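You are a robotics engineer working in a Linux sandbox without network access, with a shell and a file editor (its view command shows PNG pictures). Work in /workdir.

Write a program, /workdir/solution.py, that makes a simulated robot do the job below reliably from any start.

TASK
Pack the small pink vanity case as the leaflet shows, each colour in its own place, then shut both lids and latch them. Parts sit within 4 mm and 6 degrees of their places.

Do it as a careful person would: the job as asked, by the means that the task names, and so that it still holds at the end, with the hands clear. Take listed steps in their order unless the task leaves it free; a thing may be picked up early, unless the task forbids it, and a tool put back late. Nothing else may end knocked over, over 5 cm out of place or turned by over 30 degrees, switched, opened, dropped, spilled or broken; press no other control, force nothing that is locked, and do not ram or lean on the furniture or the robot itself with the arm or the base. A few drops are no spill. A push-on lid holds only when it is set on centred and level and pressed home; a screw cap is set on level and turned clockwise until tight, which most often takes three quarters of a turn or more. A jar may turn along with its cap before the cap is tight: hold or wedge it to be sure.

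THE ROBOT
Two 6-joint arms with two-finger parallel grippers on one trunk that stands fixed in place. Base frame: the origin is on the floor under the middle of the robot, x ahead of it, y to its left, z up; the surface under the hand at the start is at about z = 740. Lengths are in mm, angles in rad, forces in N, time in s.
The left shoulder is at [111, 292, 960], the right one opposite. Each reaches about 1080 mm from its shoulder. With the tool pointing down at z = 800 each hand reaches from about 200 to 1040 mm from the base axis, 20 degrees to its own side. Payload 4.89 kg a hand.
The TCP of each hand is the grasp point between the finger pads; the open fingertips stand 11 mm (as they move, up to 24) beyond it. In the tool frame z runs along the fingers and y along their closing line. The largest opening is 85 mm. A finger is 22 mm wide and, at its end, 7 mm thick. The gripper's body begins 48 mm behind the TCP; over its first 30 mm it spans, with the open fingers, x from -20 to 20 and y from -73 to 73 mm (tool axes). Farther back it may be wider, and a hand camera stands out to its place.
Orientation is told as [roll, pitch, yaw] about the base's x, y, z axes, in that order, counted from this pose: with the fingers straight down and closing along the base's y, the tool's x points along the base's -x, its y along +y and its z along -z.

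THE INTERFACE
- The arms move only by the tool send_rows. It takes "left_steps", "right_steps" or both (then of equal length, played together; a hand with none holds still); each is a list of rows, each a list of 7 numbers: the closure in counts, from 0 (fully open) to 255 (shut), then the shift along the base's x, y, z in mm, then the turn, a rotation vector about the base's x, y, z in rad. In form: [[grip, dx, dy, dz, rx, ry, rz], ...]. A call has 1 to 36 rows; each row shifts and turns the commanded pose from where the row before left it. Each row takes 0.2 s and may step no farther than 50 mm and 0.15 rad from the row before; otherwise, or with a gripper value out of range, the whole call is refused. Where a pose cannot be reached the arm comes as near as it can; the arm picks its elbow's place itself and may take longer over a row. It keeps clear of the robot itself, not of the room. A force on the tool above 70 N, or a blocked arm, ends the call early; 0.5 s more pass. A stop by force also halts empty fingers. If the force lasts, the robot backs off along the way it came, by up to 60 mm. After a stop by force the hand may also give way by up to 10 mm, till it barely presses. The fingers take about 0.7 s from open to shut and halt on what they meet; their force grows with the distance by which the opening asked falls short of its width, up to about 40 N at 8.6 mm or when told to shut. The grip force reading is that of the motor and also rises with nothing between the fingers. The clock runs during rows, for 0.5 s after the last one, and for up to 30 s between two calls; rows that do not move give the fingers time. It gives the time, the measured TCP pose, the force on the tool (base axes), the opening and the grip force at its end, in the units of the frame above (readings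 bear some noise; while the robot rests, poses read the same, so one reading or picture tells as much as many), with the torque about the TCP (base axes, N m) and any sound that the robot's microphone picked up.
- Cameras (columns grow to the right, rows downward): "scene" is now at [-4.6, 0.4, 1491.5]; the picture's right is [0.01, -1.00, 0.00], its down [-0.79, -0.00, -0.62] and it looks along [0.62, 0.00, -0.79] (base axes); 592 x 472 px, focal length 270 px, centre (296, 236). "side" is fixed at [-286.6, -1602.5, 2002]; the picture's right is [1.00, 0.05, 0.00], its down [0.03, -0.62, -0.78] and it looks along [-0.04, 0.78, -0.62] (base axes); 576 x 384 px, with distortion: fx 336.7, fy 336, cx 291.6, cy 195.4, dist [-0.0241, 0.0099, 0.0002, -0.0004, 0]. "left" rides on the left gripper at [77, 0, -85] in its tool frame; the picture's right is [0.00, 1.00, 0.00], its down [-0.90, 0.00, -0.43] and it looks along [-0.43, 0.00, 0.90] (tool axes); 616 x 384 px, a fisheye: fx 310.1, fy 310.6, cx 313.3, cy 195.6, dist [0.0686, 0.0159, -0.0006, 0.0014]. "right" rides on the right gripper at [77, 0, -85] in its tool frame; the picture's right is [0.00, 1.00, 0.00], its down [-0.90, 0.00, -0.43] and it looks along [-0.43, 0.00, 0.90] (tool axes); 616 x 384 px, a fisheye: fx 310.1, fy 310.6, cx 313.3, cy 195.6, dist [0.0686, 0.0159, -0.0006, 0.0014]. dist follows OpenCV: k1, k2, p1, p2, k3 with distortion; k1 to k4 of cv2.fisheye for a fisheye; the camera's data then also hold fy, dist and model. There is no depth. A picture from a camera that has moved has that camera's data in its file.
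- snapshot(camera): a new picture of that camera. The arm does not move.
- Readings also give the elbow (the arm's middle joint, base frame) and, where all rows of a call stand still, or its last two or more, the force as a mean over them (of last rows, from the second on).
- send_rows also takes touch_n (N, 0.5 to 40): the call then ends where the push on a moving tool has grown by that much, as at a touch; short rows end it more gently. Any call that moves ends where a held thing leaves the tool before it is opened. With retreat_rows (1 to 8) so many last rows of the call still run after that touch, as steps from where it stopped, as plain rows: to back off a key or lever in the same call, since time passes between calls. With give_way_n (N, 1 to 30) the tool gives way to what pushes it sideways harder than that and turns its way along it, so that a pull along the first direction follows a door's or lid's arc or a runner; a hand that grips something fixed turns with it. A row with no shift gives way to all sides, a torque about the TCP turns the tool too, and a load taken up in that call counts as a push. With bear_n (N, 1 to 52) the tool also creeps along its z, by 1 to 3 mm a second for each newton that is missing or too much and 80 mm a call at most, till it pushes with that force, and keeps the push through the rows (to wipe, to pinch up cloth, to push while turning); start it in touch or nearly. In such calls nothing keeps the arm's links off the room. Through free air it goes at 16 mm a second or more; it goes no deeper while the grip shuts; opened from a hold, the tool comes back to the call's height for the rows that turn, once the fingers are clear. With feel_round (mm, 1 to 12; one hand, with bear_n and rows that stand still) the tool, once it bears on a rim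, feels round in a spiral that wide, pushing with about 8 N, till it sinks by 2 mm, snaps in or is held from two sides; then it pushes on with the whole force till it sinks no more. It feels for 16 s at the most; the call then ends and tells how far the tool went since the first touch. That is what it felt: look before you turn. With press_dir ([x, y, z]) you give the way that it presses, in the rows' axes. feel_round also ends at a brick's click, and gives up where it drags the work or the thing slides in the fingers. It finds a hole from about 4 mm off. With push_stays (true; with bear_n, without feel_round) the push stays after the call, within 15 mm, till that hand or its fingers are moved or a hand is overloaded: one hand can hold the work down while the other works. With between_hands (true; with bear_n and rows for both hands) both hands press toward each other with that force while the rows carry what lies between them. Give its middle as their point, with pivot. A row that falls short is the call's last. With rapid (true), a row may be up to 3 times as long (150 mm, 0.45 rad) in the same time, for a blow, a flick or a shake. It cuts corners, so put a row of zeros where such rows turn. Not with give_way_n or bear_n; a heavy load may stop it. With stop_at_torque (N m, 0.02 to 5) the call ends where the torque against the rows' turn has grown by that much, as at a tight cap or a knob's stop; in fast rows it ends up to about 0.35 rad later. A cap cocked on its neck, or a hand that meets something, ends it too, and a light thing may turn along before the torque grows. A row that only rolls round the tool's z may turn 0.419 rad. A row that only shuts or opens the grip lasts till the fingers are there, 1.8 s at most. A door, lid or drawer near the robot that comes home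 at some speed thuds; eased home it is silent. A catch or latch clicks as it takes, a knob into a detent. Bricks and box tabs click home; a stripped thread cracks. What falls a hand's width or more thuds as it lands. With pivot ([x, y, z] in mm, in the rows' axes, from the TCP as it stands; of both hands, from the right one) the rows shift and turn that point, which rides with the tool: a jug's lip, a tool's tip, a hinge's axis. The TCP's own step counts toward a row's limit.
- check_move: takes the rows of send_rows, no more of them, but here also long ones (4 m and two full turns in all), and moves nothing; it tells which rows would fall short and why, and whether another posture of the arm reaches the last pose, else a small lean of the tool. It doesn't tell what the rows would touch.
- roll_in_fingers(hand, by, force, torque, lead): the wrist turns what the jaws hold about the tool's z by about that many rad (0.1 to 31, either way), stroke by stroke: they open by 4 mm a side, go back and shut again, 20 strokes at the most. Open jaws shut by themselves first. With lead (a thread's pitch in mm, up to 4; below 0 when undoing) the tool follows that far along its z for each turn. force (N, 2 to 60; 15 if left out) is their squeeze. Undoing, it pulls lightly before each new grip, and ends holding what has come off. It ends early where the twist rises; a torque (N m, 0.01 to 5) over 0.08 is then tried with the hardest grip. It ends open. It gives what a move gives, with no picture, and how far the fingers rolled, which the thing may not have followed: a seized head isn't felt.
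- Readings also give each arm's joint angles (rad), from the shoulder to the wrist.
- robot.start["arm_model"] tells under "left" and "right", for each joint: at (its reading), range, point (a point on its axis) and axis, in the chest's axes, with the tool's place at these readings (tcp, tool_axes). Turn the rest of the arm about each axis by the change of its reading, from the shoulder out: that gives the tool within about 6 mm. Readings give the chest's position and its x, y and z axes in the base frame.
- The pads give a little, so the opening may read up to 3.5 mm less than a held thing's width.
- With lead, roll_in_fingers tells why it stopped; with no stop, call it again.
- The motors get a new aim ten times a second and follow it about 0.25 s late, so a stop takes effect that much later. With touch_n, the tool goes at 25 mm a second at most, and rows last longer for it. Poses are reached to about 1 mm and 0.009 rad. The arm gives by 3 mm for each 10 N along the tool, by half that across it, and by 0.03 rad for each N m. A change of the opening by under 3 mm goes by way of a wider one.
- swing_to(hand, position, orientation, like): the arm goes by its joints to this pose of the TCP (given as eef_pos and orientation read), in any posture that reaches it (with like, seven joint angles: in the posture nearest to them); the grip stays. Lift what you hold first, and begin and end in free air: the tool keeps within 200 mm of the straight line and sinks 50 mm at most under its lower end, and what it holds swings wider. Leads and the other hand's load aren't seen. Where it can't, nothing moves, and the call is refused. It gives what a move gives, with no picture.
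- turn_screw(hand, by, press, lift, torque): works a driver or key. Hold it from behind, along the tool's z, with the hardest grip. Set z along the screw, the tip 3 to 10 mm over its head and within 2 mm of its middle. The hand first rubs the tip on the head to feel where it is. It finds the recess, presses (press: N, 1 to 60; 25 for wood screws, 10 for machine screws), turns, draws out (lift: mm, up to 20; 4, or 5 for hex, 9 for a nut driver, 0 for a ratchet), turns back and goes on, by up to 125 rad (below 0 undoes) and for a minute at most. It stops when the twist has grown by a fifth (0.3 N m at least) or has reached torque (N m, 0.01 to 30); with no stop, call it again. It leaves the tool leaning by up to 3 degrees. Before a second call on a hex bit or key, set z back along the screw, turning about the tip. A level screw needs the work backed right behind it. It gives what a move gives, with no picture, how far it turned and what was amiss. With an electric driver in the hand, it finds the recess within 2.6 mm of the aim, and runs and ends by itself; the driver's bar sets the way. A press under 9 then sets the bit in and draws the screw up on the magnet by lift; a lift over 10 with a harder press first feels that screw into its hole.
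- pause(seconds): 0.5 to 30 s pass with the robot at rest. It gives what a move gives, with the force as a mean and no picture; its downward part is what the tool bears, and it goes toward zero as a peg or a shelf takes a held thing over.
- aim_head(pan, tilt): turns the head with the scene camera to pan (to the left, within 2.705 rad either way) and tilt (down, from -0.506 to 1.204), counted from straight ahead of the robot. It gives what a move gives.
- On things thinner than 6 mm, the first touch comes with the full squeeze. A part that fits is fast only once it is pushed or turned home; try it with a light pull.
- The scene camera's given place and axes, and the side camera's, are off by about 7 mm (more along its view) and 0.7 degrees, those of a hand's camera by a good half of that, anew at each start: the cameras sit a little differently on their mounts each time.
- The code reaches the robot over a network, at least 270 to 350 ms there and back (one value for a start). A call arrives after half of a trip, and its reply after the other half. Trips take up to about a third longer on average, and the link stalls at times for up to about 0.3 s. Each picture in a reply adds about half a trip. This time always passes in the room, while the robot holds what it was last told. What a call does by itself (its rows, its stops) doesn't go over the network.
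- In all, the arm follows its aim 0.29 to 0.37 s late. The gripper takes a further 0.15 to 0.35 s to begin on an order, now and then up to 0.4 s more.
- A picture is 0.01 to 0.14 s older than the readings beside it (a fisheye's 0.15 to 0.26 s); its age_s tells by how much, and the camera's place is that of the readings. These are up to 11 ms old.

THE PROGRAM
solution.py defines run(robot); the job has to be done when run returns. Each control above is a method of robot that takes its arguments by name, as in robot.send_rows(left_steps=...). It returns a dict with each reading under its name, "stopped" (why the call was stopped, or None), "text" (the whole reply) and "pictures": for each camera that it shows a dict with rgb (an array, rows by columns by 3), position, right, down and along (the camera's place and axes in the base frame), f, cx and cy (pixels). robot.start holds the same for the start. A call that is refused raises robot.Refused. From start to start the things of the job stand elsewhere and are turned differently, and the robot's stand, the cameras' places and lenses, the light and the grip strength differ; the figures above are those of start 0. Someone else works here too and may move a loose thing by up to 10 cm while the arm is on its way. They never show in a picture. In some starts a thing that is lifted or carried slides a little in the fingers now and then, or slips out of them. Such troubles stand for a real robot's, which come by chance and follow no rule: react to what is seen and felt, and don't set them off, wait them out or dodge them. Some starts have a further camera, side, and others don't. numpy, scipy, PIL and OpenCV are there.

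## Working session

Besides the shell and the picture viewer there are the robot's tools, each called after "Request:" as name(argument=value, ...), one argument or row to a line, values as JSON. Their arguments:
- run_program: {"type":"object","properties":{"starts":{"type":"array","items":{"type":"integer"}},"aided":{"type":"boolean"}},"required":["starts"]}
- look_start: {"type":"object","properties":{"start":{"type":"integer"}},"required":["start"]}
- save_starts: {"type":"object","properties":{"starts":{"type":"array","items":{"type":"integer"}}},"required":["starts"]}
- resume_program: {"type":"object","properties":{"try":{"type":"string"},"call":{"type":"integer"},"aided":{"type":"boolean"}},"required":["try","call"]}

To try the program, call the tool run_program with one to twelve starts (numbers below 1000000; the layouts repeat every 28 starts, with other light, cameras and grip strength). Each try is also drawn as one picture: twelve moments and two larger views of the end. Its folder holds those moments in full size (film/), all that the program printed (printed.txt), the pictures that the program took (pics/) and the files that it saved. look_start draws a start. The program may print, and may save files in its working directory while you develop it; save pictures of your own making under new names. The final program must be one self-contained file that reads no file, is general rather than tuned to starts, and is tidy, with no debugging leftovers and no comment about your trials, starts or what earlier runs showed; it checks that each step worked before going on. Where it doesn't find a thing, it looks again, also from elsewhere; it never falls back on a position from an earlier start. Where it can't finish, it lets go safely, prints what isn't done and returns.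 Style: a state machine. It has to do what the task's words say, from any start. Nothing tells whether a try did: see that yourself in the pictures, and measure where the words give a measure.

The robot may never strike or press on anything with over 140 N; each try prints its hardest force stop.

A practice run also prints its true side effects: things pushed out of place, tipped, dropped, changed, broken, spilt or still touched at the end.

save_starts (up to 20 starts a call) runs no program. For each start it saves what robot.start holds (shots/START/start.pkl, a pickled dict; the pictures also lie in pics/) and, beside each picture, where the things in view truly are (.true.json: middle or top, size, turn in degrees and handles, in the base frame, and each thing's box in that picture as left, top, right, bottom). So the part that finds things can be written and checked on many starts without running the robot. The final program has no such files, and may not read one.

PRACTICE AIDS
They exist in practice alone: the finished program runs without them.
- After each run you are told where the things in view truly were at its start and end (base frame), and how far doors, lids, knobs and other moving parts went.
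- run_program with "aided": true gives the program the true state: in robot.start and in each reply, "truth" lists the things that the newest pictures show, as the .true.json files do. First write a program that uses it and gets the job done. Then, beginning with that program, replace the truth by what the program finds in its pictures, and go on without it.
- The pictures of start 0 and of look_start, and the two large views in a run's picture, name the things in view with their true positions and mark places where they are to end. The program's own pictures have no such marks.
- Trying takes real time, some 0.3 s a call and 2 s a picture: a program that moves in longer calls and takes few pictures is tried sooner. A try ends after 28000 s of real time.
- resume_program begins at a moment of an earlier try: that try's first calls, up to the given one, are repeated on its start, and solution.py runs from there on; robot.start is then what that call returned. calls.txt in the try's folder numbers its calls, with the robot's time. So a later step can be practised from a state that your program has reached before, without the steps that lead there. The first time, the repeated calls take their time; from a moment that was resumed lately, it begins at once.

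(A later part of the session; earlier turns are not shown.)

```bash
cd /workdir && ls && wc -l src/*.py && cat src/f_job.py
```

```text
__pycache__
bx.py
cal.pkl
cal0.pkl
cam.py
ed.py
fit1.py
ft.py
lay.py
ld.py
lg.py
lib1.py
m006.pkl
mk.sh
mont.py
ms.py
ms2.py
o1.txt
o2.txt
old
oor.py
pics
probe_tail.py
pv.py
rd.py
replay.py
runs
shots
sm.py
solution.py
src
st.py
start0
summ.py
t1.py
t2.py
t2b.py
t3.py
t4.py
t5.py
t6.py
t7.py
t8.py
t9.py
tc.py
tc2.py
th.py
tk.py
tl.py
tmp.py
tv.py
v
  148 src/a_base.py
  118 src/b_calib.py
  370 src/c_things.py
  265 src/d_plan.py
  166 src/e_hand.py
  473 src/f_job.py
   62 src/survey_head.py
   66 src/tap.py
 1668 total
# Camera poses (x, y, z, slant, yaw) for the left hand. The right hand takes their mirror images.
CASE_VIEWS = [(70, 100, 1050, 0.44, -1.9), (-70, 100, 1050, 0.44, -1.2), (-50, 0, 1080, 0.25, 0)]
FOAM_VIEWS = CASE_VIEWS + [(-15, 0, 975, 0.15, 0), (0, -30, 1080, 0.2, QUARTER)]
TABLE_VIEWS = {
    "left": [(-20, 200, 1110, 0.35, QUARTER), (-220, 60, 1090, 0.3, 0.6), (-220, 340, 1090, 0.4, 0),
             (50, 330, 1110, 0.35, 0), (130, 480, 1100, 0.3, -0.7), (-60, 500, 1090, 0.4, -QUARTER)],
    "right": [(50, 420, 1090, 0.3, -QUARTER), (30, 460, 1080, 0.4, -0.9), (-170, 350, 1100, 0.4, 0)]}
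OTHER_VIEWS = [(40, 230, 1060, 0.4, 2.2), (-150, 200, 1050, 0.45, 0.3), (-40, 420, 1040, 0.5, 0.8),
               (150, 400, 1040, 0.4, -0.2), (100, 520, 1040, 0.5, -2.0)]
WATCH_VIEW = (-150, 400, 1090, 1.05, -1.2)
AREAS = {"left": ((-290, 420), (-130, 680)), "right": ((-290, 300), (-600, -110))}
INSIDE = ((-116, 120), (-88, 92))
TRAVEL_FLOOR = 830.0
ENTRY = {"divider": 70.0, "tube": 20.0, "tray": 20.0, "box": 26.0}
TOUCH = {"divider": 7.0, "tube": 6.0, "tray": 4.0, "box": 5.0}
OFFSETS = {"divider": np.outer((0, 0, 0, 0.8, -0.8, 0, 0, 1.5, -1.5, 0), X),
           "tube": np.r_[np.zeros((2, 3)), 1.3 * circle(6), 2.8 * circle(8)],
           "tray": np.r_[np.zeros((2, 3)), 1.5 * circle(6)], "box": np.zeros((4, 3))}
ASKEW = -0.3
LAYER = {"divider": 0, "tube": 0, "tray": 1, "box": 2}
LIDS = {"left lid": 1, "right lid": -1}
LATCHES = {"back latch": 75, "front latch": -75}
LATCHED = 915.0


def lid_pusher(side, angle, height=34.0):
    """The tool's frame with its shut fingertips on the lid's outer face, near the free edge."""
    lid = lid_frame(side, angle)
    tool = tool_at((0, 0, 0), -np.clip(angle - 1.3, 0, 1), -side * QUARTER)
    height += 11 * abs(lid.axes[:, 2] @ tool.axes[:, 0])
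    return tool.shifted(lid.out((0, -84 * side, height)) - fingertip(0) * tool.axes[:, 2])


class Packer:
    """The state machine. Each state is a method that returns the next state, or None at the end."""

    def __init__(self, robot):
        self.robot = robot
        self.left, self.right = Hand(robot, "left"), Hand(robot, "right")
        self.hand = self.left
        self.things = packing_list()
        self.fixed = [*SHELL, PADDING, *OPEN_LIDS]
        self.to_close = [*LIDS, *LATCHES]
        self.thing = self.grasp = self.held = self.goal = self.target = self.doubted = None
        self.inspected = False
        self.tries = collections.Counter()

    def run(self):
        state = self.find_case
        while state:
            dev("==", state.__name__, self.thing.name if self.thing else "")
            try:
                state = state()
            except self.robot.Refused as refusal:
                print("The robot refused a move:", refusal)
                state = self.give_up if self.may_try("give up", 1) else None
        undone = [thing.name for thing in self.things if not thing.packed] + self.to_close
        print("Not done: " + ", ".join(undone) if undone else "The case is packed, shut and latched.")

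    # ---- what the states share

    def may_try(self, what, most):
        self.tries[what] += 1
        return self.tries[what] <= most

    def due(self):
        """What is left to pack in the leaflet's present step."""
        waiting = [thing for thing in self.things if not thing.packed]
        return [thing for thing in waiting if thing.step == waiting[0].step]

    def loose(self):
        """What the working hand has still to pack."""
        return [thing for thing in self.things if not thing.packed and self.hand_for(thing) is self.hand]

    def hand_for(self, thing):
        return self.right if thing.kind in ("divider", "tray") else self.left

    def solids(self, *without):
        return self.fixed + [solid for thing in self.things if thing.frame and thing not in without
                             for solid in thing.solids()]

    def blockers(self, *without):
        return [solid for solid in self.solids(*without) if isinstance(solid, Block)]

    def travel(self, goal):
        carried = [self.thing] if self.held else []
        return self.hand.travel(goal, Room(self.solids(*carried), TRAVEL_FLOOR))

    def aim_camera(self, view):
        x, y, z, slant, yaw = view
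        self.hand.grip(85, wait=False)
        self.travel(camera_at(x, y * self.hand.outward, z, slant, yaw * self.hand.outward))

    def look_from(self, poses, lenient):
        views = []
        for pose in poses:
            self.aim_camera(pose)
            views.append(self.hand.look(lenient))
        return views

    def watcher(self):
        return self.left if self.hand is self.right else self.right

    def work_with(self, hand):
        """Sends the other hand aside, to where its camera watches the case."""
        if hand is not self.hand:
            self.aim_camera(WATCH_VIEW)
            self.hand = hand

    def survey(self, poses):
        """Looks over the working hand's side of the table, and finds again what is not where it was."""
        views, blockers = self.look_from(poses, lenient=False), [BODY, *OPEN_LIDS]
        loose = [thing for thing in self.loose() if not (thing.frame and BODY.distance(thing.frame.origin) < 5)]
        for thing in loose:
            if thing.frame and thing.match(views, thing.frame, blockers)[0][0] < 0.7 * thing.score:
                thing.frame = None
        for thing in sorted(loose, key=lambda thing: (thing.telling[1] in ("gold", "white"), thing.kind == "tube")):
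            if not thing.frame:
                thing.score, frame = locate(thing, views, AREAS[self.hand.side], blockers, [BODY] + self.solids())
                thing.frame = frame if thing.score > 0.2 else None
                dev("found", thing, self.hand, frame, thing.score)

    def holding(self):
        return self.hand.holds(self.grasp.width)

    def hold(self, held):
        """Notes the thing's frame in the tool's, or with None that the fingers are empty."""
        self.held = held
        self.hand.load = held.out(self.thing.surface) if held else np.zeros((0, 3))

    # ---- getting to know the scene

    def find_case(self):
        for hand in (self.left, self.right):
            hand.move(hand.aim.shifted(40 * Z), tool_at((520, 560 * hand.outward, 1100)))
        for head in (None, (0.0, 0.9), (0.25, 0.8), (-0.3, 0.8), (0.0, 1.1)):
            if head:
                self.robot.aim_head(pan=head[0], tilt=head[1])
            view = View(self.robot.snapshot(camera="scene")["pictures"]["scene"])
            case = find_case(view)
            foot = case and find_leaflet(view, case)
            if foot:
                self.fixed += leaflet_solids(foot)
                for hand in (self.left, self.right):
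                    hand.set_case(case)
                return self.calibrate
        print("The case and its leaflet were not found.")
        return None

    def calibrate(self):
        hand, views = self.hand, []
        for x, y, z, slant, yaw in FOAM_VIEWS:
            self.aim_camera((x, y, z, slant, yaw + 0.15 * self.tries[hand]))
            views.append(View(hand.picture()))
        fit = calibrate(views, hand.case)
        if not fit:
            return self.calibrate if self.may_try(hand, 2) else self.give_up
        hand.set_case(fit[0])
        hand.mount, hand.gain = fit[1], foam_gain(views, fit[0])
        self.survey(TABLE_VIEWS[hand.side])
        if not all(thing.frame for thing in self.loose()):
            self.survey(OTHER_VIEWS)
        if hand is self.right:
            return self.choose
        self.work_with(self.right)
        return self.calibrate

    # ---- packing

    def choose(self):
        """Picks the easiest thing of the present step."""
        due = self.due()
        if not self.inspected and (not due or due[0].kind == "tray"):
            return self.inspect
        if not due:
            return self.shut_lid
        self.work_with(self.hand_for(due[0]))
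        self.thing = min(due, key=lambda thing: bool(thing.frame))
        if not self.thing.frame:
            return self.search
        plans = [(plan_pick(self.hand, thing, self.solids(thing)), thing) for thing in due]
        if not any(grasp for grasp, _ in plans):
            return self.make_room
        self.grasp, self.thing = min((plan for plan in plans if plan[0]), key=lambda plan: plan[0].cost)
        return self.approach

    def search(self):
        """Looks for a missing thing on the table, then in the case, then on the table from elsewhere."""
        thing = self.thing
        if not self.may_try((thing, "search"), 6):
            return self.give_up
        thing.frame = None
        self.survey(TABLE_VIEWS[self.hand.side])
        if thing.score < 0.4:
            floor = LEDGE + 2 if thing.kind == "box" else FOAM
            taken = [solid for other in self.things if other.packed and other.kind != "tray" for solid in other.solids()]
            views = self.look_from(CASE_VIEWS, lenient=True)
            score, frame = locate(thing, views, INSIDE, self.blockers(thing), taken, floor)
            dev("found inside", thing, self.hand, frame, score)
            if score > 0.45:
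                thing.packed = self.sits_well(thing, views)
                thing.score, thing.frame = score, thing.place if thing.packed else frame
        if not thing.frame:
            self.survey(OTHER_VIEWS)
        return self.choose if thing.frame or self.may_try((thing, "missing"), 1) else self.give_up

    def make_room(self):
        """Where the fingers can't get at a thing: sets a neighbour aside, or else shoves the thing into the open."""
        hand, thing = self.hand, self.thing
        if not self.may_try((thing.step, "room"), 10):
            return self.give_up
        gaps = {other: Room(other.solids(), 0).clearance(thing.frame.out(thing.surface), 90)
                for other in self.loose() if other.frame and other is not thing}
        near = sorted((other for other in gaps if gaps[other] < 90), key=gaps.get)
        hemmed_in = near and plan_pick(hand, thing, self.solids(thing, *near))
        if hemmed_in or not self.shove():
            for other in sorted(near, key=lambda other: not plan_pick(hand, thing, self.solids(thing, other))):
                self.grasp = plan_pick(hand, other, self.solids(other), UPRIGHT)
                if self.grasp:
                    self.thing = other
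                    return self.approach
            if hemmed_in:
                self.shove()
        return self.search

    def shove(self):
        """Pushes the thing along the table with shut fingers. Tells whether there was a way to."""
        hand, thing = self.hand, self.thing
        plan = BODY.distance(thing.frame.origin) > 0 and plan_shove(hand, thing, self.solids(thing))
        if plan:
            first, last = plan
            above, back = hover(first)
            hand.grip(wait=False)
            if not self.travel(above) and hand.can_go(back, first, last):
                if not hand.move(back, first, step=5, touch=5):
                    hand.move(last, step=5, touch=15)
                hand.move(*hover(hand.aim.shifted(-5 * unit(last.origin - first.origin)))[::-1], step=15)
        return bool(plan)

    def approach(self):
        """Goes over the thing, makes sure that it is still there, and brings the fingers down round it."""
        hand, thing, tool = self.hand, self.thing, self.grasp.tool
        if not self.may_try(thing, 10):
            return self.give_up
        above, back = hover(tool)
        hand.grip(self.grasp.opening, wait=False)
        if self.travel(above) or not hand.can_go(back, tool, tool.shifted(self.grasp.away), tool):
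            return self.choose
        view = hand.look()
        score, frame = settle(thing, [view], [thing.frame], self.blockers(thing), 0)
        dev("hover", thing, hand, frame, score, frame.origin - thing.frame.origin)
        dev("others", [(o.name[:6], *np.round(np.r_[o.match([view], o.frame, self.blockers(o))] / [o.score, 1], 2).tolist()) for o in self.loose() if o.frame and o is not thing])
        found_there_again = self.doubted and self.doubted.is_near(thing.frame, 3, math.pi)
        if not (found_there_again or score > 0.3 and thing.same_place(thing.frame, frame)):
            self.doubted = thing.frame
            return self.search
        self.doubted = None
        if hand.move(back, tool, step=5, touch=5):
            if not hand.tool.is_near(tool, 5, 0.05):
                hand.move(back, above, step=15)
                return self.search
            hand.move(hand.aim.shifted(1.5 * Z), step=3)
        return self.lift

    def lift(self):
        hand, thing, tool = self.hand, self.thing, self.grasp.tool
        hand.grip()
        dev("grip", hand.opening, hand.tool.origin - tool.origin)
        if not self.holding():
            hand.grip(self.grasp.opening)
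            hand.move(*hover(tool)[::-1], step=15)
            return self.search
        self.hold(between_pads(tool.inverse() @ thing.frame, hand.tool.inverse() @ thing.frame))
        self.tries["seat"] = self.tries["offset"] = self.tries["measure"] = 0
        away = tool.shifted(3 * Z + self.grasp.away)
        up = hand.lifted(away, TRAVEL_FLOOR + 12)
        if hand.move(tool.shifted(3 * Z), away, up, step=20):
            hand.move(away.shifted(Z * max(0, hand.aim.origin[2] - away.origin[2])), up, step=20)
        return self.carry if self.holding() else self.recover

    def carry(self):
        """Brings the thing over its place, or a spare place, or if neither can be reached over where it was."""
        hand, thing = self.hand, self.thing
        room = Room(self.solids(thing), TABLE)
        self.target, self.goal = thing.frame, thing.frame @ self.held.inverse()
        straight_in = thing in self.due() and self.tries["seat"] < len(OFFSETS[thing.kind])
        for stage in (IN_CASE, UPRIGHT, ON_ITS_SIDE)[not straight_in:]:
            plan = plan_set_down(hand, thing, self.held, room, stage, goals_for(hand, thing, room, stage))
            if plan:
                self.goal = plan[1]
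                self.target = thing.place if stage == IN_CASE else self.goal @ self.held
                break
        stopped = self.travel(self.on_show(hand.lifted(self.goal, RIM + 22)))
        if not self.holding():
            return self.recover
        if stopped or not hand.can_go(self.goal):
            return self.carry if self.may_try((thing, "carry"), 6) else self.give_up
        return self.measure

    def on_show(self, tool):
        """That frame, turned so that the watching camera doesn't see the pads edge-on."""
        middle = (tool @ self.held).origin
        x, y, _ = self.watcher().tool.out(CAMERA.origin) - middle
        off = wrap(math.atan2(y, x) - math.atan2(tool.axes[1, 1], tool.axes[0, 1]), math.pi)
        turned = tool.spun(middle, off - np.clip(off, -0.7, 0.7))
        below_tray = self.target is self.thing.place and not LAYER[self.thing.kind]
        return turned if below_tray and self.hand.reaches(turned) else tool

    def measure(self):
        """Sees with both hands' cameras how the thing sits in the fingers."""
        hand, thing, tool = self.hand, self.thing, self.hand.tool
        views = [hand.look(), self.watcher().look()]
        held = fit_hold(thing, views, tool, self.held, self.blockers(thing) + hand.fingers(),
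                        0.015 if self.tries["seat"] and thing.kind == "tube" else 0.05)
        dev("nominal", thing, hand, tool @ self.held)
        dev("held", thing, hand, tool @ held, held.origin - self.held.origin, rotation_between(self.held, held)[1] * 1000, hand.opening)
        slid = not held.is_near(self.held, 6, 0.03)
        self.hold(held)
        if slid and self.may_try("measure", 5):
            self.tries["offset"] = 0
            return self.carry
        self.goal = min(tool_frames(thing, self.target, held) or [self.goal],
                        key=lambda goal: np.linalg.norm(goal.axes - self.goal.axes))
        return self.enter

    def entry(self):
        """The tool's frame from which the thing is lowered by touch."""
        return self.goal.shifted(Z * (ENTRY[self.thing.kind] if self.target is self.thing.place else 24))

    def enter(self):
        """Goes down to just above the place. A divider goes askew through the rim, which is hardly wider."""
        hand, entry = self.hand, self.entry()
        path = [entry.shifted(Z * (hand.aim.origin - entry.origin)[2]), entry]
        askew = self.thing.kind == "divider" and self.target is self.thing.place
        stopped = hand.move(*(tool.spun(self.target.origin, ASKEW * askew) for tool in path), step=15)
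        if not self.holding():
            return self.recover
        if stopped:
            return self.carry if self.may_try((self.thing, "carry"), 6) else self.give_up
        return self.seat

    def seat(self):
        """Lowers the thing till it touches. Where that is too high up, the next try is a little to one side."""
        hand, thing, in_case = self.hand, self.thing, self.target is self.thing.place
        offsets, foot = OFFSETS[thing.kind], self.held.out(-thing.half[2] * Z)
        offset = offsets[self.tries["offset"] % len(offsets)]
        entry, goal = self.entry().shifted(offset), self.goal.shifted(offset)
        if not hand.aim.is_near(entry, 0.1, 1e-3):
            hand.move(entry, step=4)
        hand.trim(entry, foot)
        hand.ease_off()
        hand.move(hand.aim.shifted(goal.origin - entry.origin - 6 * Z), step=2.5, touch=TOUCH[thing.kind])
        dev("seat", offset, hand.tool.out(foot) - goal.out(foot))
        if not self.holding():
            return self.recover
        if (hand.tool.out(foot) - goal.out(foot))[2] < (7 if in_case else 14):
            return self.release
        hand.move(hand.aim.shifted(Z * max(5, (entry.origin - hand.aim.origin)[2])), step=10)
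        self.tries["offset"] += 1
        if not self.may_try("seat", len(offsets) + 6):
            return self.give_up
        return self.seat if in_case and not LAYER[thing.kind] and self.tries["seat"] % 4 != 2 else self.carry

    def release(self):
        hand, thing = self.hand, self.thing
        thing.frame, thing.packed, self.inspected = self.target, self.target is thing.place, False
        self.hold(None)
        if thing.packed and thing.kind == "box":
            # Only the fingers' thin ends fit between the box and the tray's wall.
            hand.move(hand.aim.shifted(2.2 * Z), step=2.5)
        hand.grip(self.grasp.width + thing.slack)
        hand.move(hand.aim.shifted(30 * Z), step=8)
        hand.move(hand.lifted(hand.aim.shifted(30 * Z), RIM + 50))
        return self.check if thing.packed else self.choose

    def check(self):
        """One look at the thing just packed; in doubt, a closer inspection."""
        thing = self.thing
        self.hand.grip(70)
        return self.choose if self.sits_well(thing, [self.hand.look()]) else self.inspect

    def sits_well(self, thing, views):
        """Whether the pictures show the thing in its place."""
        blockers = self.blockers(thing)
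        frame = thing.refine(views, thing.place, blockers, (10, 10, 0.02, 1e-3, 1e-3, 0.2), reaches=(6, 4, 3, 2))
        dev("sits", thing, self.hand, frame, thing.match(views, frame, blockers)[0][0], thing.place.into(frame.origin), len(views))
        if thing.match(views, frame, blockers)[0][0] < 0.3:
            return False
        if thing.kind == "box":
            return frame.is_near(thing.place, min(2.7 + 0.4 * self.tries[thing], 3.9), 0.08)
        return thing.same_place(thing.place, frame)

    def inspect(self):
        """Looks from several sides at all that is packed and not covered. What is amiss is packed anew."""
        self.work_with(self.left)
        views = self.look_from(CASE_VIEWS, lenient=True)
        packed = [thing for thing in self.things if thing.packed]
        for thing in packed:
            if LAYER[thing.kind] == LAYER[packed[-1].kind] and not self.sits_well(thing, views):
                thing.score, frame = settle(thing, views, [thing.place], self.blockers(thing), 14)
                dev("AMISS", thing, self.hand, frame, thing.score)
                thing.frame, thing.packed = frame if thing.score > 0.4 else None, False
        self.inspected = True
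        return self.choose

    def recover(self):
        """After the thing has left the fingers."""
        dev("DROPPED", self.thing.name, self.hand.tool.origin)
        self.hold(None)
        self.hand.move(self.hand.lifted(self.hand.aim, TRAVEL_FLOOR + 12), step=15)
        self.inspected = False
        return self.search

    # ---- closing the case

    def shut_lid(self):
        """Pushes the lid over along its arc, eases it home, and feels that it lies level."""
        name = self.to_close[0]
        side = LIDS[name]
        self.work_with(self.left if side > 0 else self.right)
        hand, start = self.hand, lid_pusher(side, OPEN, 46)
        hand.grip(wait=False)
        if self.travel(start.shifted((0, 45 * side, 10))):
            return self.shut_lid if self.may_try(name, 2) else self.give_up
        if not hand.move(start, *(lid_pusher(side, angle) for angle in span(OPEN - 0.15, 0.3, 0.1)), step=8):
            if not hand.move(*(lid_pusher(side, angle) for angle in (0.2, 0.1, 0.05)), step=1.5, touch=8):
                hand.move(lid_pusher(side, 0, 30), step=0.6, touch=5)
        dev("lid", hand.tool.origin)
        shut = abs(hand.tool.origin[2] - lid_pusher(side, 0).origin[2]) < 2.5
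        hand.move(hand.aim.shifted(Z * max(20, 1000 - hand.aim.origin[2])))
        if not shut:
            return self.shut_lid if self.may_try(name, 2) else self.give_up
        self.to_close.remove(name)
        return self.shut_lid if self.to_close[0] in LIDS else self.latch

    def latch(self):
        """Tips the latch over onto the other lid and presses it till it clicks and lies flat."""
        hand, name = self.hand, self.to_close[0]
        start, over, down, home = (tool_at((LATCHES[name], y, LATCHED + rise), 0, QUARTER)
                                   for y, rise in ((-80, 24), (-10, 24), (14, 7), (14, -7)))
        hand.move(start.shifted(60 * Z), start.shifted(15 * Z))
        hand.move(start, over, down, step=5)
        heard = hand.reply["text"]
        touched = hand.move(home, step=1, touch=10 + 6 * self.tries[name])
        clicked = "heard: click" in heard + hand.reply["text"]
        flat = touched and abs(hand.tool.origin[2] - LATCHED) < 2.5
        dev("latch", hand.tool.origin, clicked)
        hand.move(hand.aim.shifted(85 * Z))
        if not (flat and (clicked or self.tries[name])):
            return self.latch if self.may_try(name, 3) else self.give_up
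        self.to_close.remove(name)
        return self.latch if self.to_close else self.clear_away

    # ---- ending

    def give_up(self):
        """Sets down what the hand holds, gently, where it was taken from."""
        hand = self.hand
        if self.held and self.holding():
            goal = self.thing.frame @ self.held.inverse()
            self.travel(hand.lifted(goal, TRAVEL_FLOOR + 12))
            hand.move(goal.shifted(-6 * Z), step=4, touch=6)
            hand.grip(self.grasp.width + self.thing.slack)
        self.hold(None)
        hand.move(hand.lifted(hand.aim, TRAVEL_FLOOR + 12), step=15)
        return self.clear_away

    def clear_away(self):
        self.aim_camera(WATCH_VIEW)


def run(robot):
    Packer(robot).run()
```

```bash
cd /workdir && cat src/a_base.py src/e_hand.py
```

```text
import collections
import functools
import math

import cv2
import numpy as np
from scipy.spatial.transform import Rotation

X, Y, Z = np.eye(3)
QUARTER = math.pi / 2

TABLE, MAT, FLOOR, FOAM, LEDGE, RIM = 740.0, 746.0, 751.0, 764.5, 830.0, 843.0
LEAFLET_LEAN = math.radians(28)
SLOTS = (40.0, -40.0)
HOLES = ([(81.0, y, 12.0) for y in (63, 21, -21, -63)] + [(0.0, y, 15.5) for y in (56, 0, -56)]
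         + [(-81.0, y, 19.0) for y in (40, -40)])


def turn(vector):
    return Rotation.from_rotvec(vector).as_matrix()


def unit(v):
    return v / (np.linalg.norm(v, axis=-1, keepdims=True) + 1e-12)


def wrap(angle, period=2 * math.pi):
    return (angle + period / 2) % period - period / 2


def grid(*ranges):
    return np.stack(np.meshgrid(*ranges, indexing="ij"), -1).reshape(-1, len(ranges)).astype(float)


def span(low, high, step):
    return np.linspace(low, high, max(1, round(abs(high - low) / step)) + 1)


def circle(count):
    angles = np.arange(count) * 2 * math.pi / count
    return np.c_[np.cos(angles), np.sin(angles), np.zeros(count)]


def spread(points, spots):
    """The points, turned and shifted to each row (x, y, yaw) of spots."""
    c, s = np.cos(spots[:, 2:]), np.sin(spots[:, 2:])
    x, y, z = np.asarray(points, float).T
    return np.stack([spots[:, :1] + c * x - s * y, spots[:, 1:2] + s * x + c * y, z + 0 * c], -1)


def solve(misses, x, expected, doubt, noise, rounds=4):
    """Robust least squares: small misses(x), with x near what is expected. Also gives x's uncertainty."""
    x = np.array(x, float)
    for _ in range(rounds):
        r = misses(x)
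        slope = np.stack([(misses(x + step) - r) / 1e-4 for step in 1e-4 * np.eye(len(x))], 1)
        change = np.zeros(len(x))
        for _ in range(6):
            weighted = slope.T / (noise ** 2 + (r + slope @ change) ** 2 / 4)
            normal = weighted @ slope + np.diag(1 / doubt ** 2)
            change = -np.linalg.solve(normal, weighted @ r + (x - expected) / doubt ** 2)
        x += change
    return x, np.sqrt(np.diag(np.linalg.inv(normal)))


class Frame:
    """A place and a turn."""

    def __init__(self, origin=(0, 0, 0), axes=np.eye(3)):
        self.origin, self.axes = np.array(origin, float), np.array(axes, float)

    @staticmethod
    def level(x, y, z=0.0, yaw=0.0):
        return Frame((x, y, z), turn(yaw * Z))

    @property
    def yaw(self):
        return math.atan2(self.axes[1, 0], self.axes[0, 0])

    def out(self, points):
        return np.asarray(points, float) @ self.axes.T + self.origin

    def into(self, points):
        return (np.asarray(points, float) - self.origin) @ self.axes

    def inverse(self):
        return Frame(-self.origin @ self.axes, self.axes.T)

    def shifted(self, shift):
        return Frame(self.origin + shift, self.axes)

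    def spun(self, point, angle):
        """Turned about the upright line through that point."""
        return Frame(point, turn(angle * Z)) @ self.shifted(-point)

    def nudged(self, change):
        return Frame(self.origin + change[:3], turn(change[3:]) @ self.axes)

    def is_near(self, other, distance, angle):
        return (np.linalg.norm(self.origin - other.origin) < distance
                and np.trace(self.axes.T @ other.axes) > 1 + 2 * math.cos(angle))

    def __matmul__(self, other):
        return Frame(self.out(other.origin), self.axes @ other.axes)


def rotation_between(a, b):
    return Rotation.from_matrix(b.axes @ a.axes.T).as_rotvec()


def pixels(image, uv):
    """The image's values at uv, NaN outside it."""
    count = uv.size // 2
    padded = np.zeros((count // 64 + 1, 64, 2), np.float32)
    padded.reshape(-1, 2)[:count] = uv.reshape(-1, 2)
    values = cv2.remap(image, padded, None, cv2.INTER_LINEAR, borderValue=(math.nan,) * 4)
    return values.reshape(-1, *image.shape[2:])[:count].reshape(uv.shape[:-1] + image.shape[2:])


class View:
    """A picture with its camera."""

    def __init__(self, picture):
        u, _, vt = np.linalg.svd(np.array([picture["right"], picture["down"], picture["along"]], float).T)
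        self.given = self.camera = Frame(picture["position"], u @ vt)
        self.focal = np.array([picture["f"], picture.get("fy", picture["f"])])
        self.centre = np.array([picture["cx"], picture["cy"]])
        self.fisheye = picture["dist"] if picture.get("model") == "fisheye" else None
        self.rgb = np.asarray(picture["rgb"], np.float32)
        self.grey = self.rgb.mean(2)

    def correct(self, mount, world=Frame()):
        self.camera = world.inverse() @ self.given @ Frame().nudged(mount)
        return self

    def project(self, points):
        q = self.camera.into(points)
        if self.fisheye is None:
            return q[..., :2] / q[..., 2:] * self.focal + self.centre
        r = np.hypot(q[..., 0], q[..., 1]) + 1e-9
        t = np.arctan2(r, q[..., 2])
        t2, k = t * t, self.fisheye
        bent = t * (1 + t2 * (k[0] + t2 * (k[1] + t2 * (k[2] + t2 * k[3]))))
        return q[..., :2] * (bent / r)[..., None] * self.focal + self.centre

    def sample(self, image, points):
        return pixels(image, self.project(points))

CAMERA_TILT = math.atan2(0.4318, 0.902)
CAMERA = Frame((77, 0, -85), turn(-CAMERA_TILT * Y) @ turn(QUARTER * Z))


def camera_at(x, y, z, slant, yaw):
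    """The tool's frame that puts its camera there, looking toward yaw at this slant from straight down."""
    tool = tool_at((x, y, z), CAMERA_TILT - slant, yaw)
    return tool.shifted(-tool.axes @ CAMERA.origin)


class Hand:
    """One arm with its gripper and camera. The frames that it takes and gives are in the case's frame."""

    def __init__(self, robot, side):
        self.robot, self.side, self.outward = robot, side, 1 if side == "left" else -1
        self.case, self.mount, self.gain = Frame(), np.zeros(6), None
        self.reply, self.closure, self.load = robot.start, 0, np.zeros((0, 3))
        self.aim, self.barred = self.tool, []

    @property
    def tool(self):
        angles = Rotation.from_euler("xyz", self.reply[self.side + "_orientation"])
        return self.case.inverse() @ Frame(self.reply[self.side + "_eef_pos"], angles.as_matrix() @ DOWN)

    @property
    def opening(self):
        return self.reply[self.side + "_opening"]

    def set_case(self, case):
        self.aim, self.case = case.inverse() @ self.case @ self.aim, case

    def wrist(self, tool):
        """The arm's heading, and the wrist's three joints from the hand back, in the base frame."""
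        tool = self.case @ tool
        middle = tool.out(-242 * Z)
        x, y = middle[:2] - (60, 420 * self.outward)
        heading = math.atan2(y, x) + self.outward * math.asin(134 / max(math.hypot(x, y), 135))
        left = np.array([-math.sin(heading), math.cos(heading), 0])
        behind = middle - 100 * unit(np.cross(tool.axes[:, 2], left))
        return heading, np.array([middle, behind, behind + 134 * self.outward * left])

    def twist(self, tool):
        """How far the last joint is from the middle of its range."""
        return wrap(Frame(axes=(self.case @ tool).axes @ DOWN).yaw - self.wrist(tool)[0])

    def stretch(self, tool):
        return np.linalg.norm(self.wrist(tool)[1][2] - (60, 420 * self.outward, 960))

    def reaches(self, tool):
        return (165 < self.stretch(tool) < 805 and abs(self.twist(tool)) < 2.85
                and not any(tool.is_near(other, 30, 0.2) for other in self.barred))

    def elbow_room(self, tool, room):
        return room.clearance(self.case.into(self.wrist(tool)[1]), 70 + ROOMY) - 70

    def awkwardness(self, tool):
        return 0.5 * abs(self.twist(tool)) + max(0, 230 - self.stretch(tool)) / 5

    def track(self, path, step, ease=((), ()), begin=None):
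        """Frames in the base frame along the path from the present aim, about a step apart."""
        def pose(tool):
            roll, pitch, _ = Rotation.from_matrix((self.case @ tool).axes @ DOWN).as_euler("xyz")
            return [*self.case.out(tool.origin), roll, pitch, self.wrist(tool)[0] + self.twist(tool)]

        poses = np.array([pose(tool) for tool in (begin or self.aim, *path)])
        legs = np.linalg.norm(np.diff(poses, axis=0).reshape(-1, 2, 3), axis=2) / (step, min(step / 100, 0.125))
        marks = np.cumsum([0, *legs.max(1) + 1e-6])
        parts = [*ease[0], *[1] * max(0, math.ceil(marks[-1] - sum(ease[0] + ease[1]))), *ease[1]]
        along = np.cumsum([0, *parts]) / sum(parts) * marks[-1]
        return [Frame(p[:3], Rotation.from_euler("xyz", p[3:]).as_matrix() @ DOWN)
                for p in np.stack([np.interp(along, marks, column) for column in poses.T], 1)]

    def steps(self, frames):
        """The rows that lead from each of these frames to the next. The robot counts shifts in tenths of a mm."""
        return [[self.closure, *(b.origin.round(1) - a.origin.round(1)).tolist(), *rotation_between(a, b).tolist()]
                for a, b in zip(frames, frames[1:])]

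    def send(self, rows, **options):
        """Plays the rows. Tells whether they were cut short."""
        for first in range(0, len(rows), 36):
            self.reply = self.robot.send_rows(**{self.side + "_steps": rows[first:first + 36]}, **options)
            if self.reply["stopped"] or "out of reach" in self.reply["text"]:
                dev("REACH" if not self.reply["stopped"] else None, self.tool.origin, self.stretch(self.tool))
                break
        else:
            if self.tool.is_near(self.aim, 15, 0.1):
                return False
            dev("MISS", self.tool.origin - self.aim.origin)
        self.aim = self.tool
        return True

    def move(self, *path, step=45.0, touch=None):
        """Goes along the path by so many mm a row, till a touch of so many N. Tells whether it was stopped."""
        rows = self.steps(self.track(path, step, ((0.5,), (0.6, 0.3, 0.1)) if step > 5 else ((), ())))
        self.aim = path[-1]
        return self.send(rows, **({"touch_n": touch} if touch else {}))

    def can_go(self, *path):
        """Whether the arm can follow this path. If not, the path's end is barred."""
        rows = {self.side + "_steps": self.steps(self.track(path, 25))}
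        if "fall short" not in self.robot.check_move(**rows)["text"]:
            return True
        dev("BARRED", path[-1].origin, self.stretch(path[-1]))
        self.barred.append(path[-1])
        return False

    def lifted(self, tool, height):
        """That frame, raised till neither the gripper nor its load is below this height."""
        return tool.shifted(Z * max(0, height - tool.out(np.r_[gripper(40), self.load])[:, 2].min()))

    def travel(self, goal, room):
        """Goes to the goal over whatever lies between, as low as is safe. Tells whether it failed to get there."""
        points = np.r_[gripper(85)[::3], self.load]

        def clearance(tool):
            return min(room.clearance(tool.out(points), 25), self.elbow_room(tool, room) + 25 - ROOMY,
                       self.stretch(tool) - 150)

        for heights in ((0, 920, 960, 1000, 1040, 1080, 1120), (1060, 1120)):
            start = self.lifted(self.aim, room.floor + 8)
            needed = min(clearance(start), clearance(goal), 22) - 3
            for height in heights:
                path = [tool.shifted(Z * max(0, height - tool.origin[2])) for tool in (start, goal)] + [goal]
                if all(clearance(self.case.inverse() @ tool) >= needed for tool in self.track(path, 20, begin=start)):
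                    break
            if not self.move(*path):
                return False
            if len(self.load):
                break
        return True

    def trim(self, goal, point):
        """Corrects the aim till this point of the tool's frame stands where goal has it."""
        for _ in range(2):
            miss = goal.out(point) - self.tool.out(point)
            if np.linalg.norm(miss[:2]) < 0.6 or self.move(self.aim.shifted(0.7 * miss), step=0.6):
                break

    def ease_off(self):
        """Steps aside from whatever pushes the tool sideways."""
        for _ in range(3):
            push = self.reply[self.side + "_ft_force"] @ self.case.axes * (1, 1, 0)
            if np.linalg.norm(push) < 2.5 or self.move(self.aim.shifted(0.15 * push + 0.3 * unit(push)), step=0.6):
                break
            dev("eased", push)

    def holds(self, width):
        """Whether the fingers squeeze something of that width."""
        if self.reply[self.side + "_finger_force"] < 10:
            self.grip()
        return max(1.0, width - 4.5) < self.opening < width + 3

    def grip(self, opening=0.0, wait=True):
        self.closure = int(np.clip(round(3 * (85 - opening)), 0, 255))
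        return wait and self.send([[self.closure] + [0.0] * 6])

    def picture(self):
        return self.robot.snapshot(camera=self.side)["pictures"][self.side]

    def fingers(self):
        return [solid.moved(self.tool) for solid in finger_solids(self.opening)]

    def look(self, lenient=True):
        return ColourView(self.picture(), self.mount, self.case, self.gain, self.fingers(), lenient)
```

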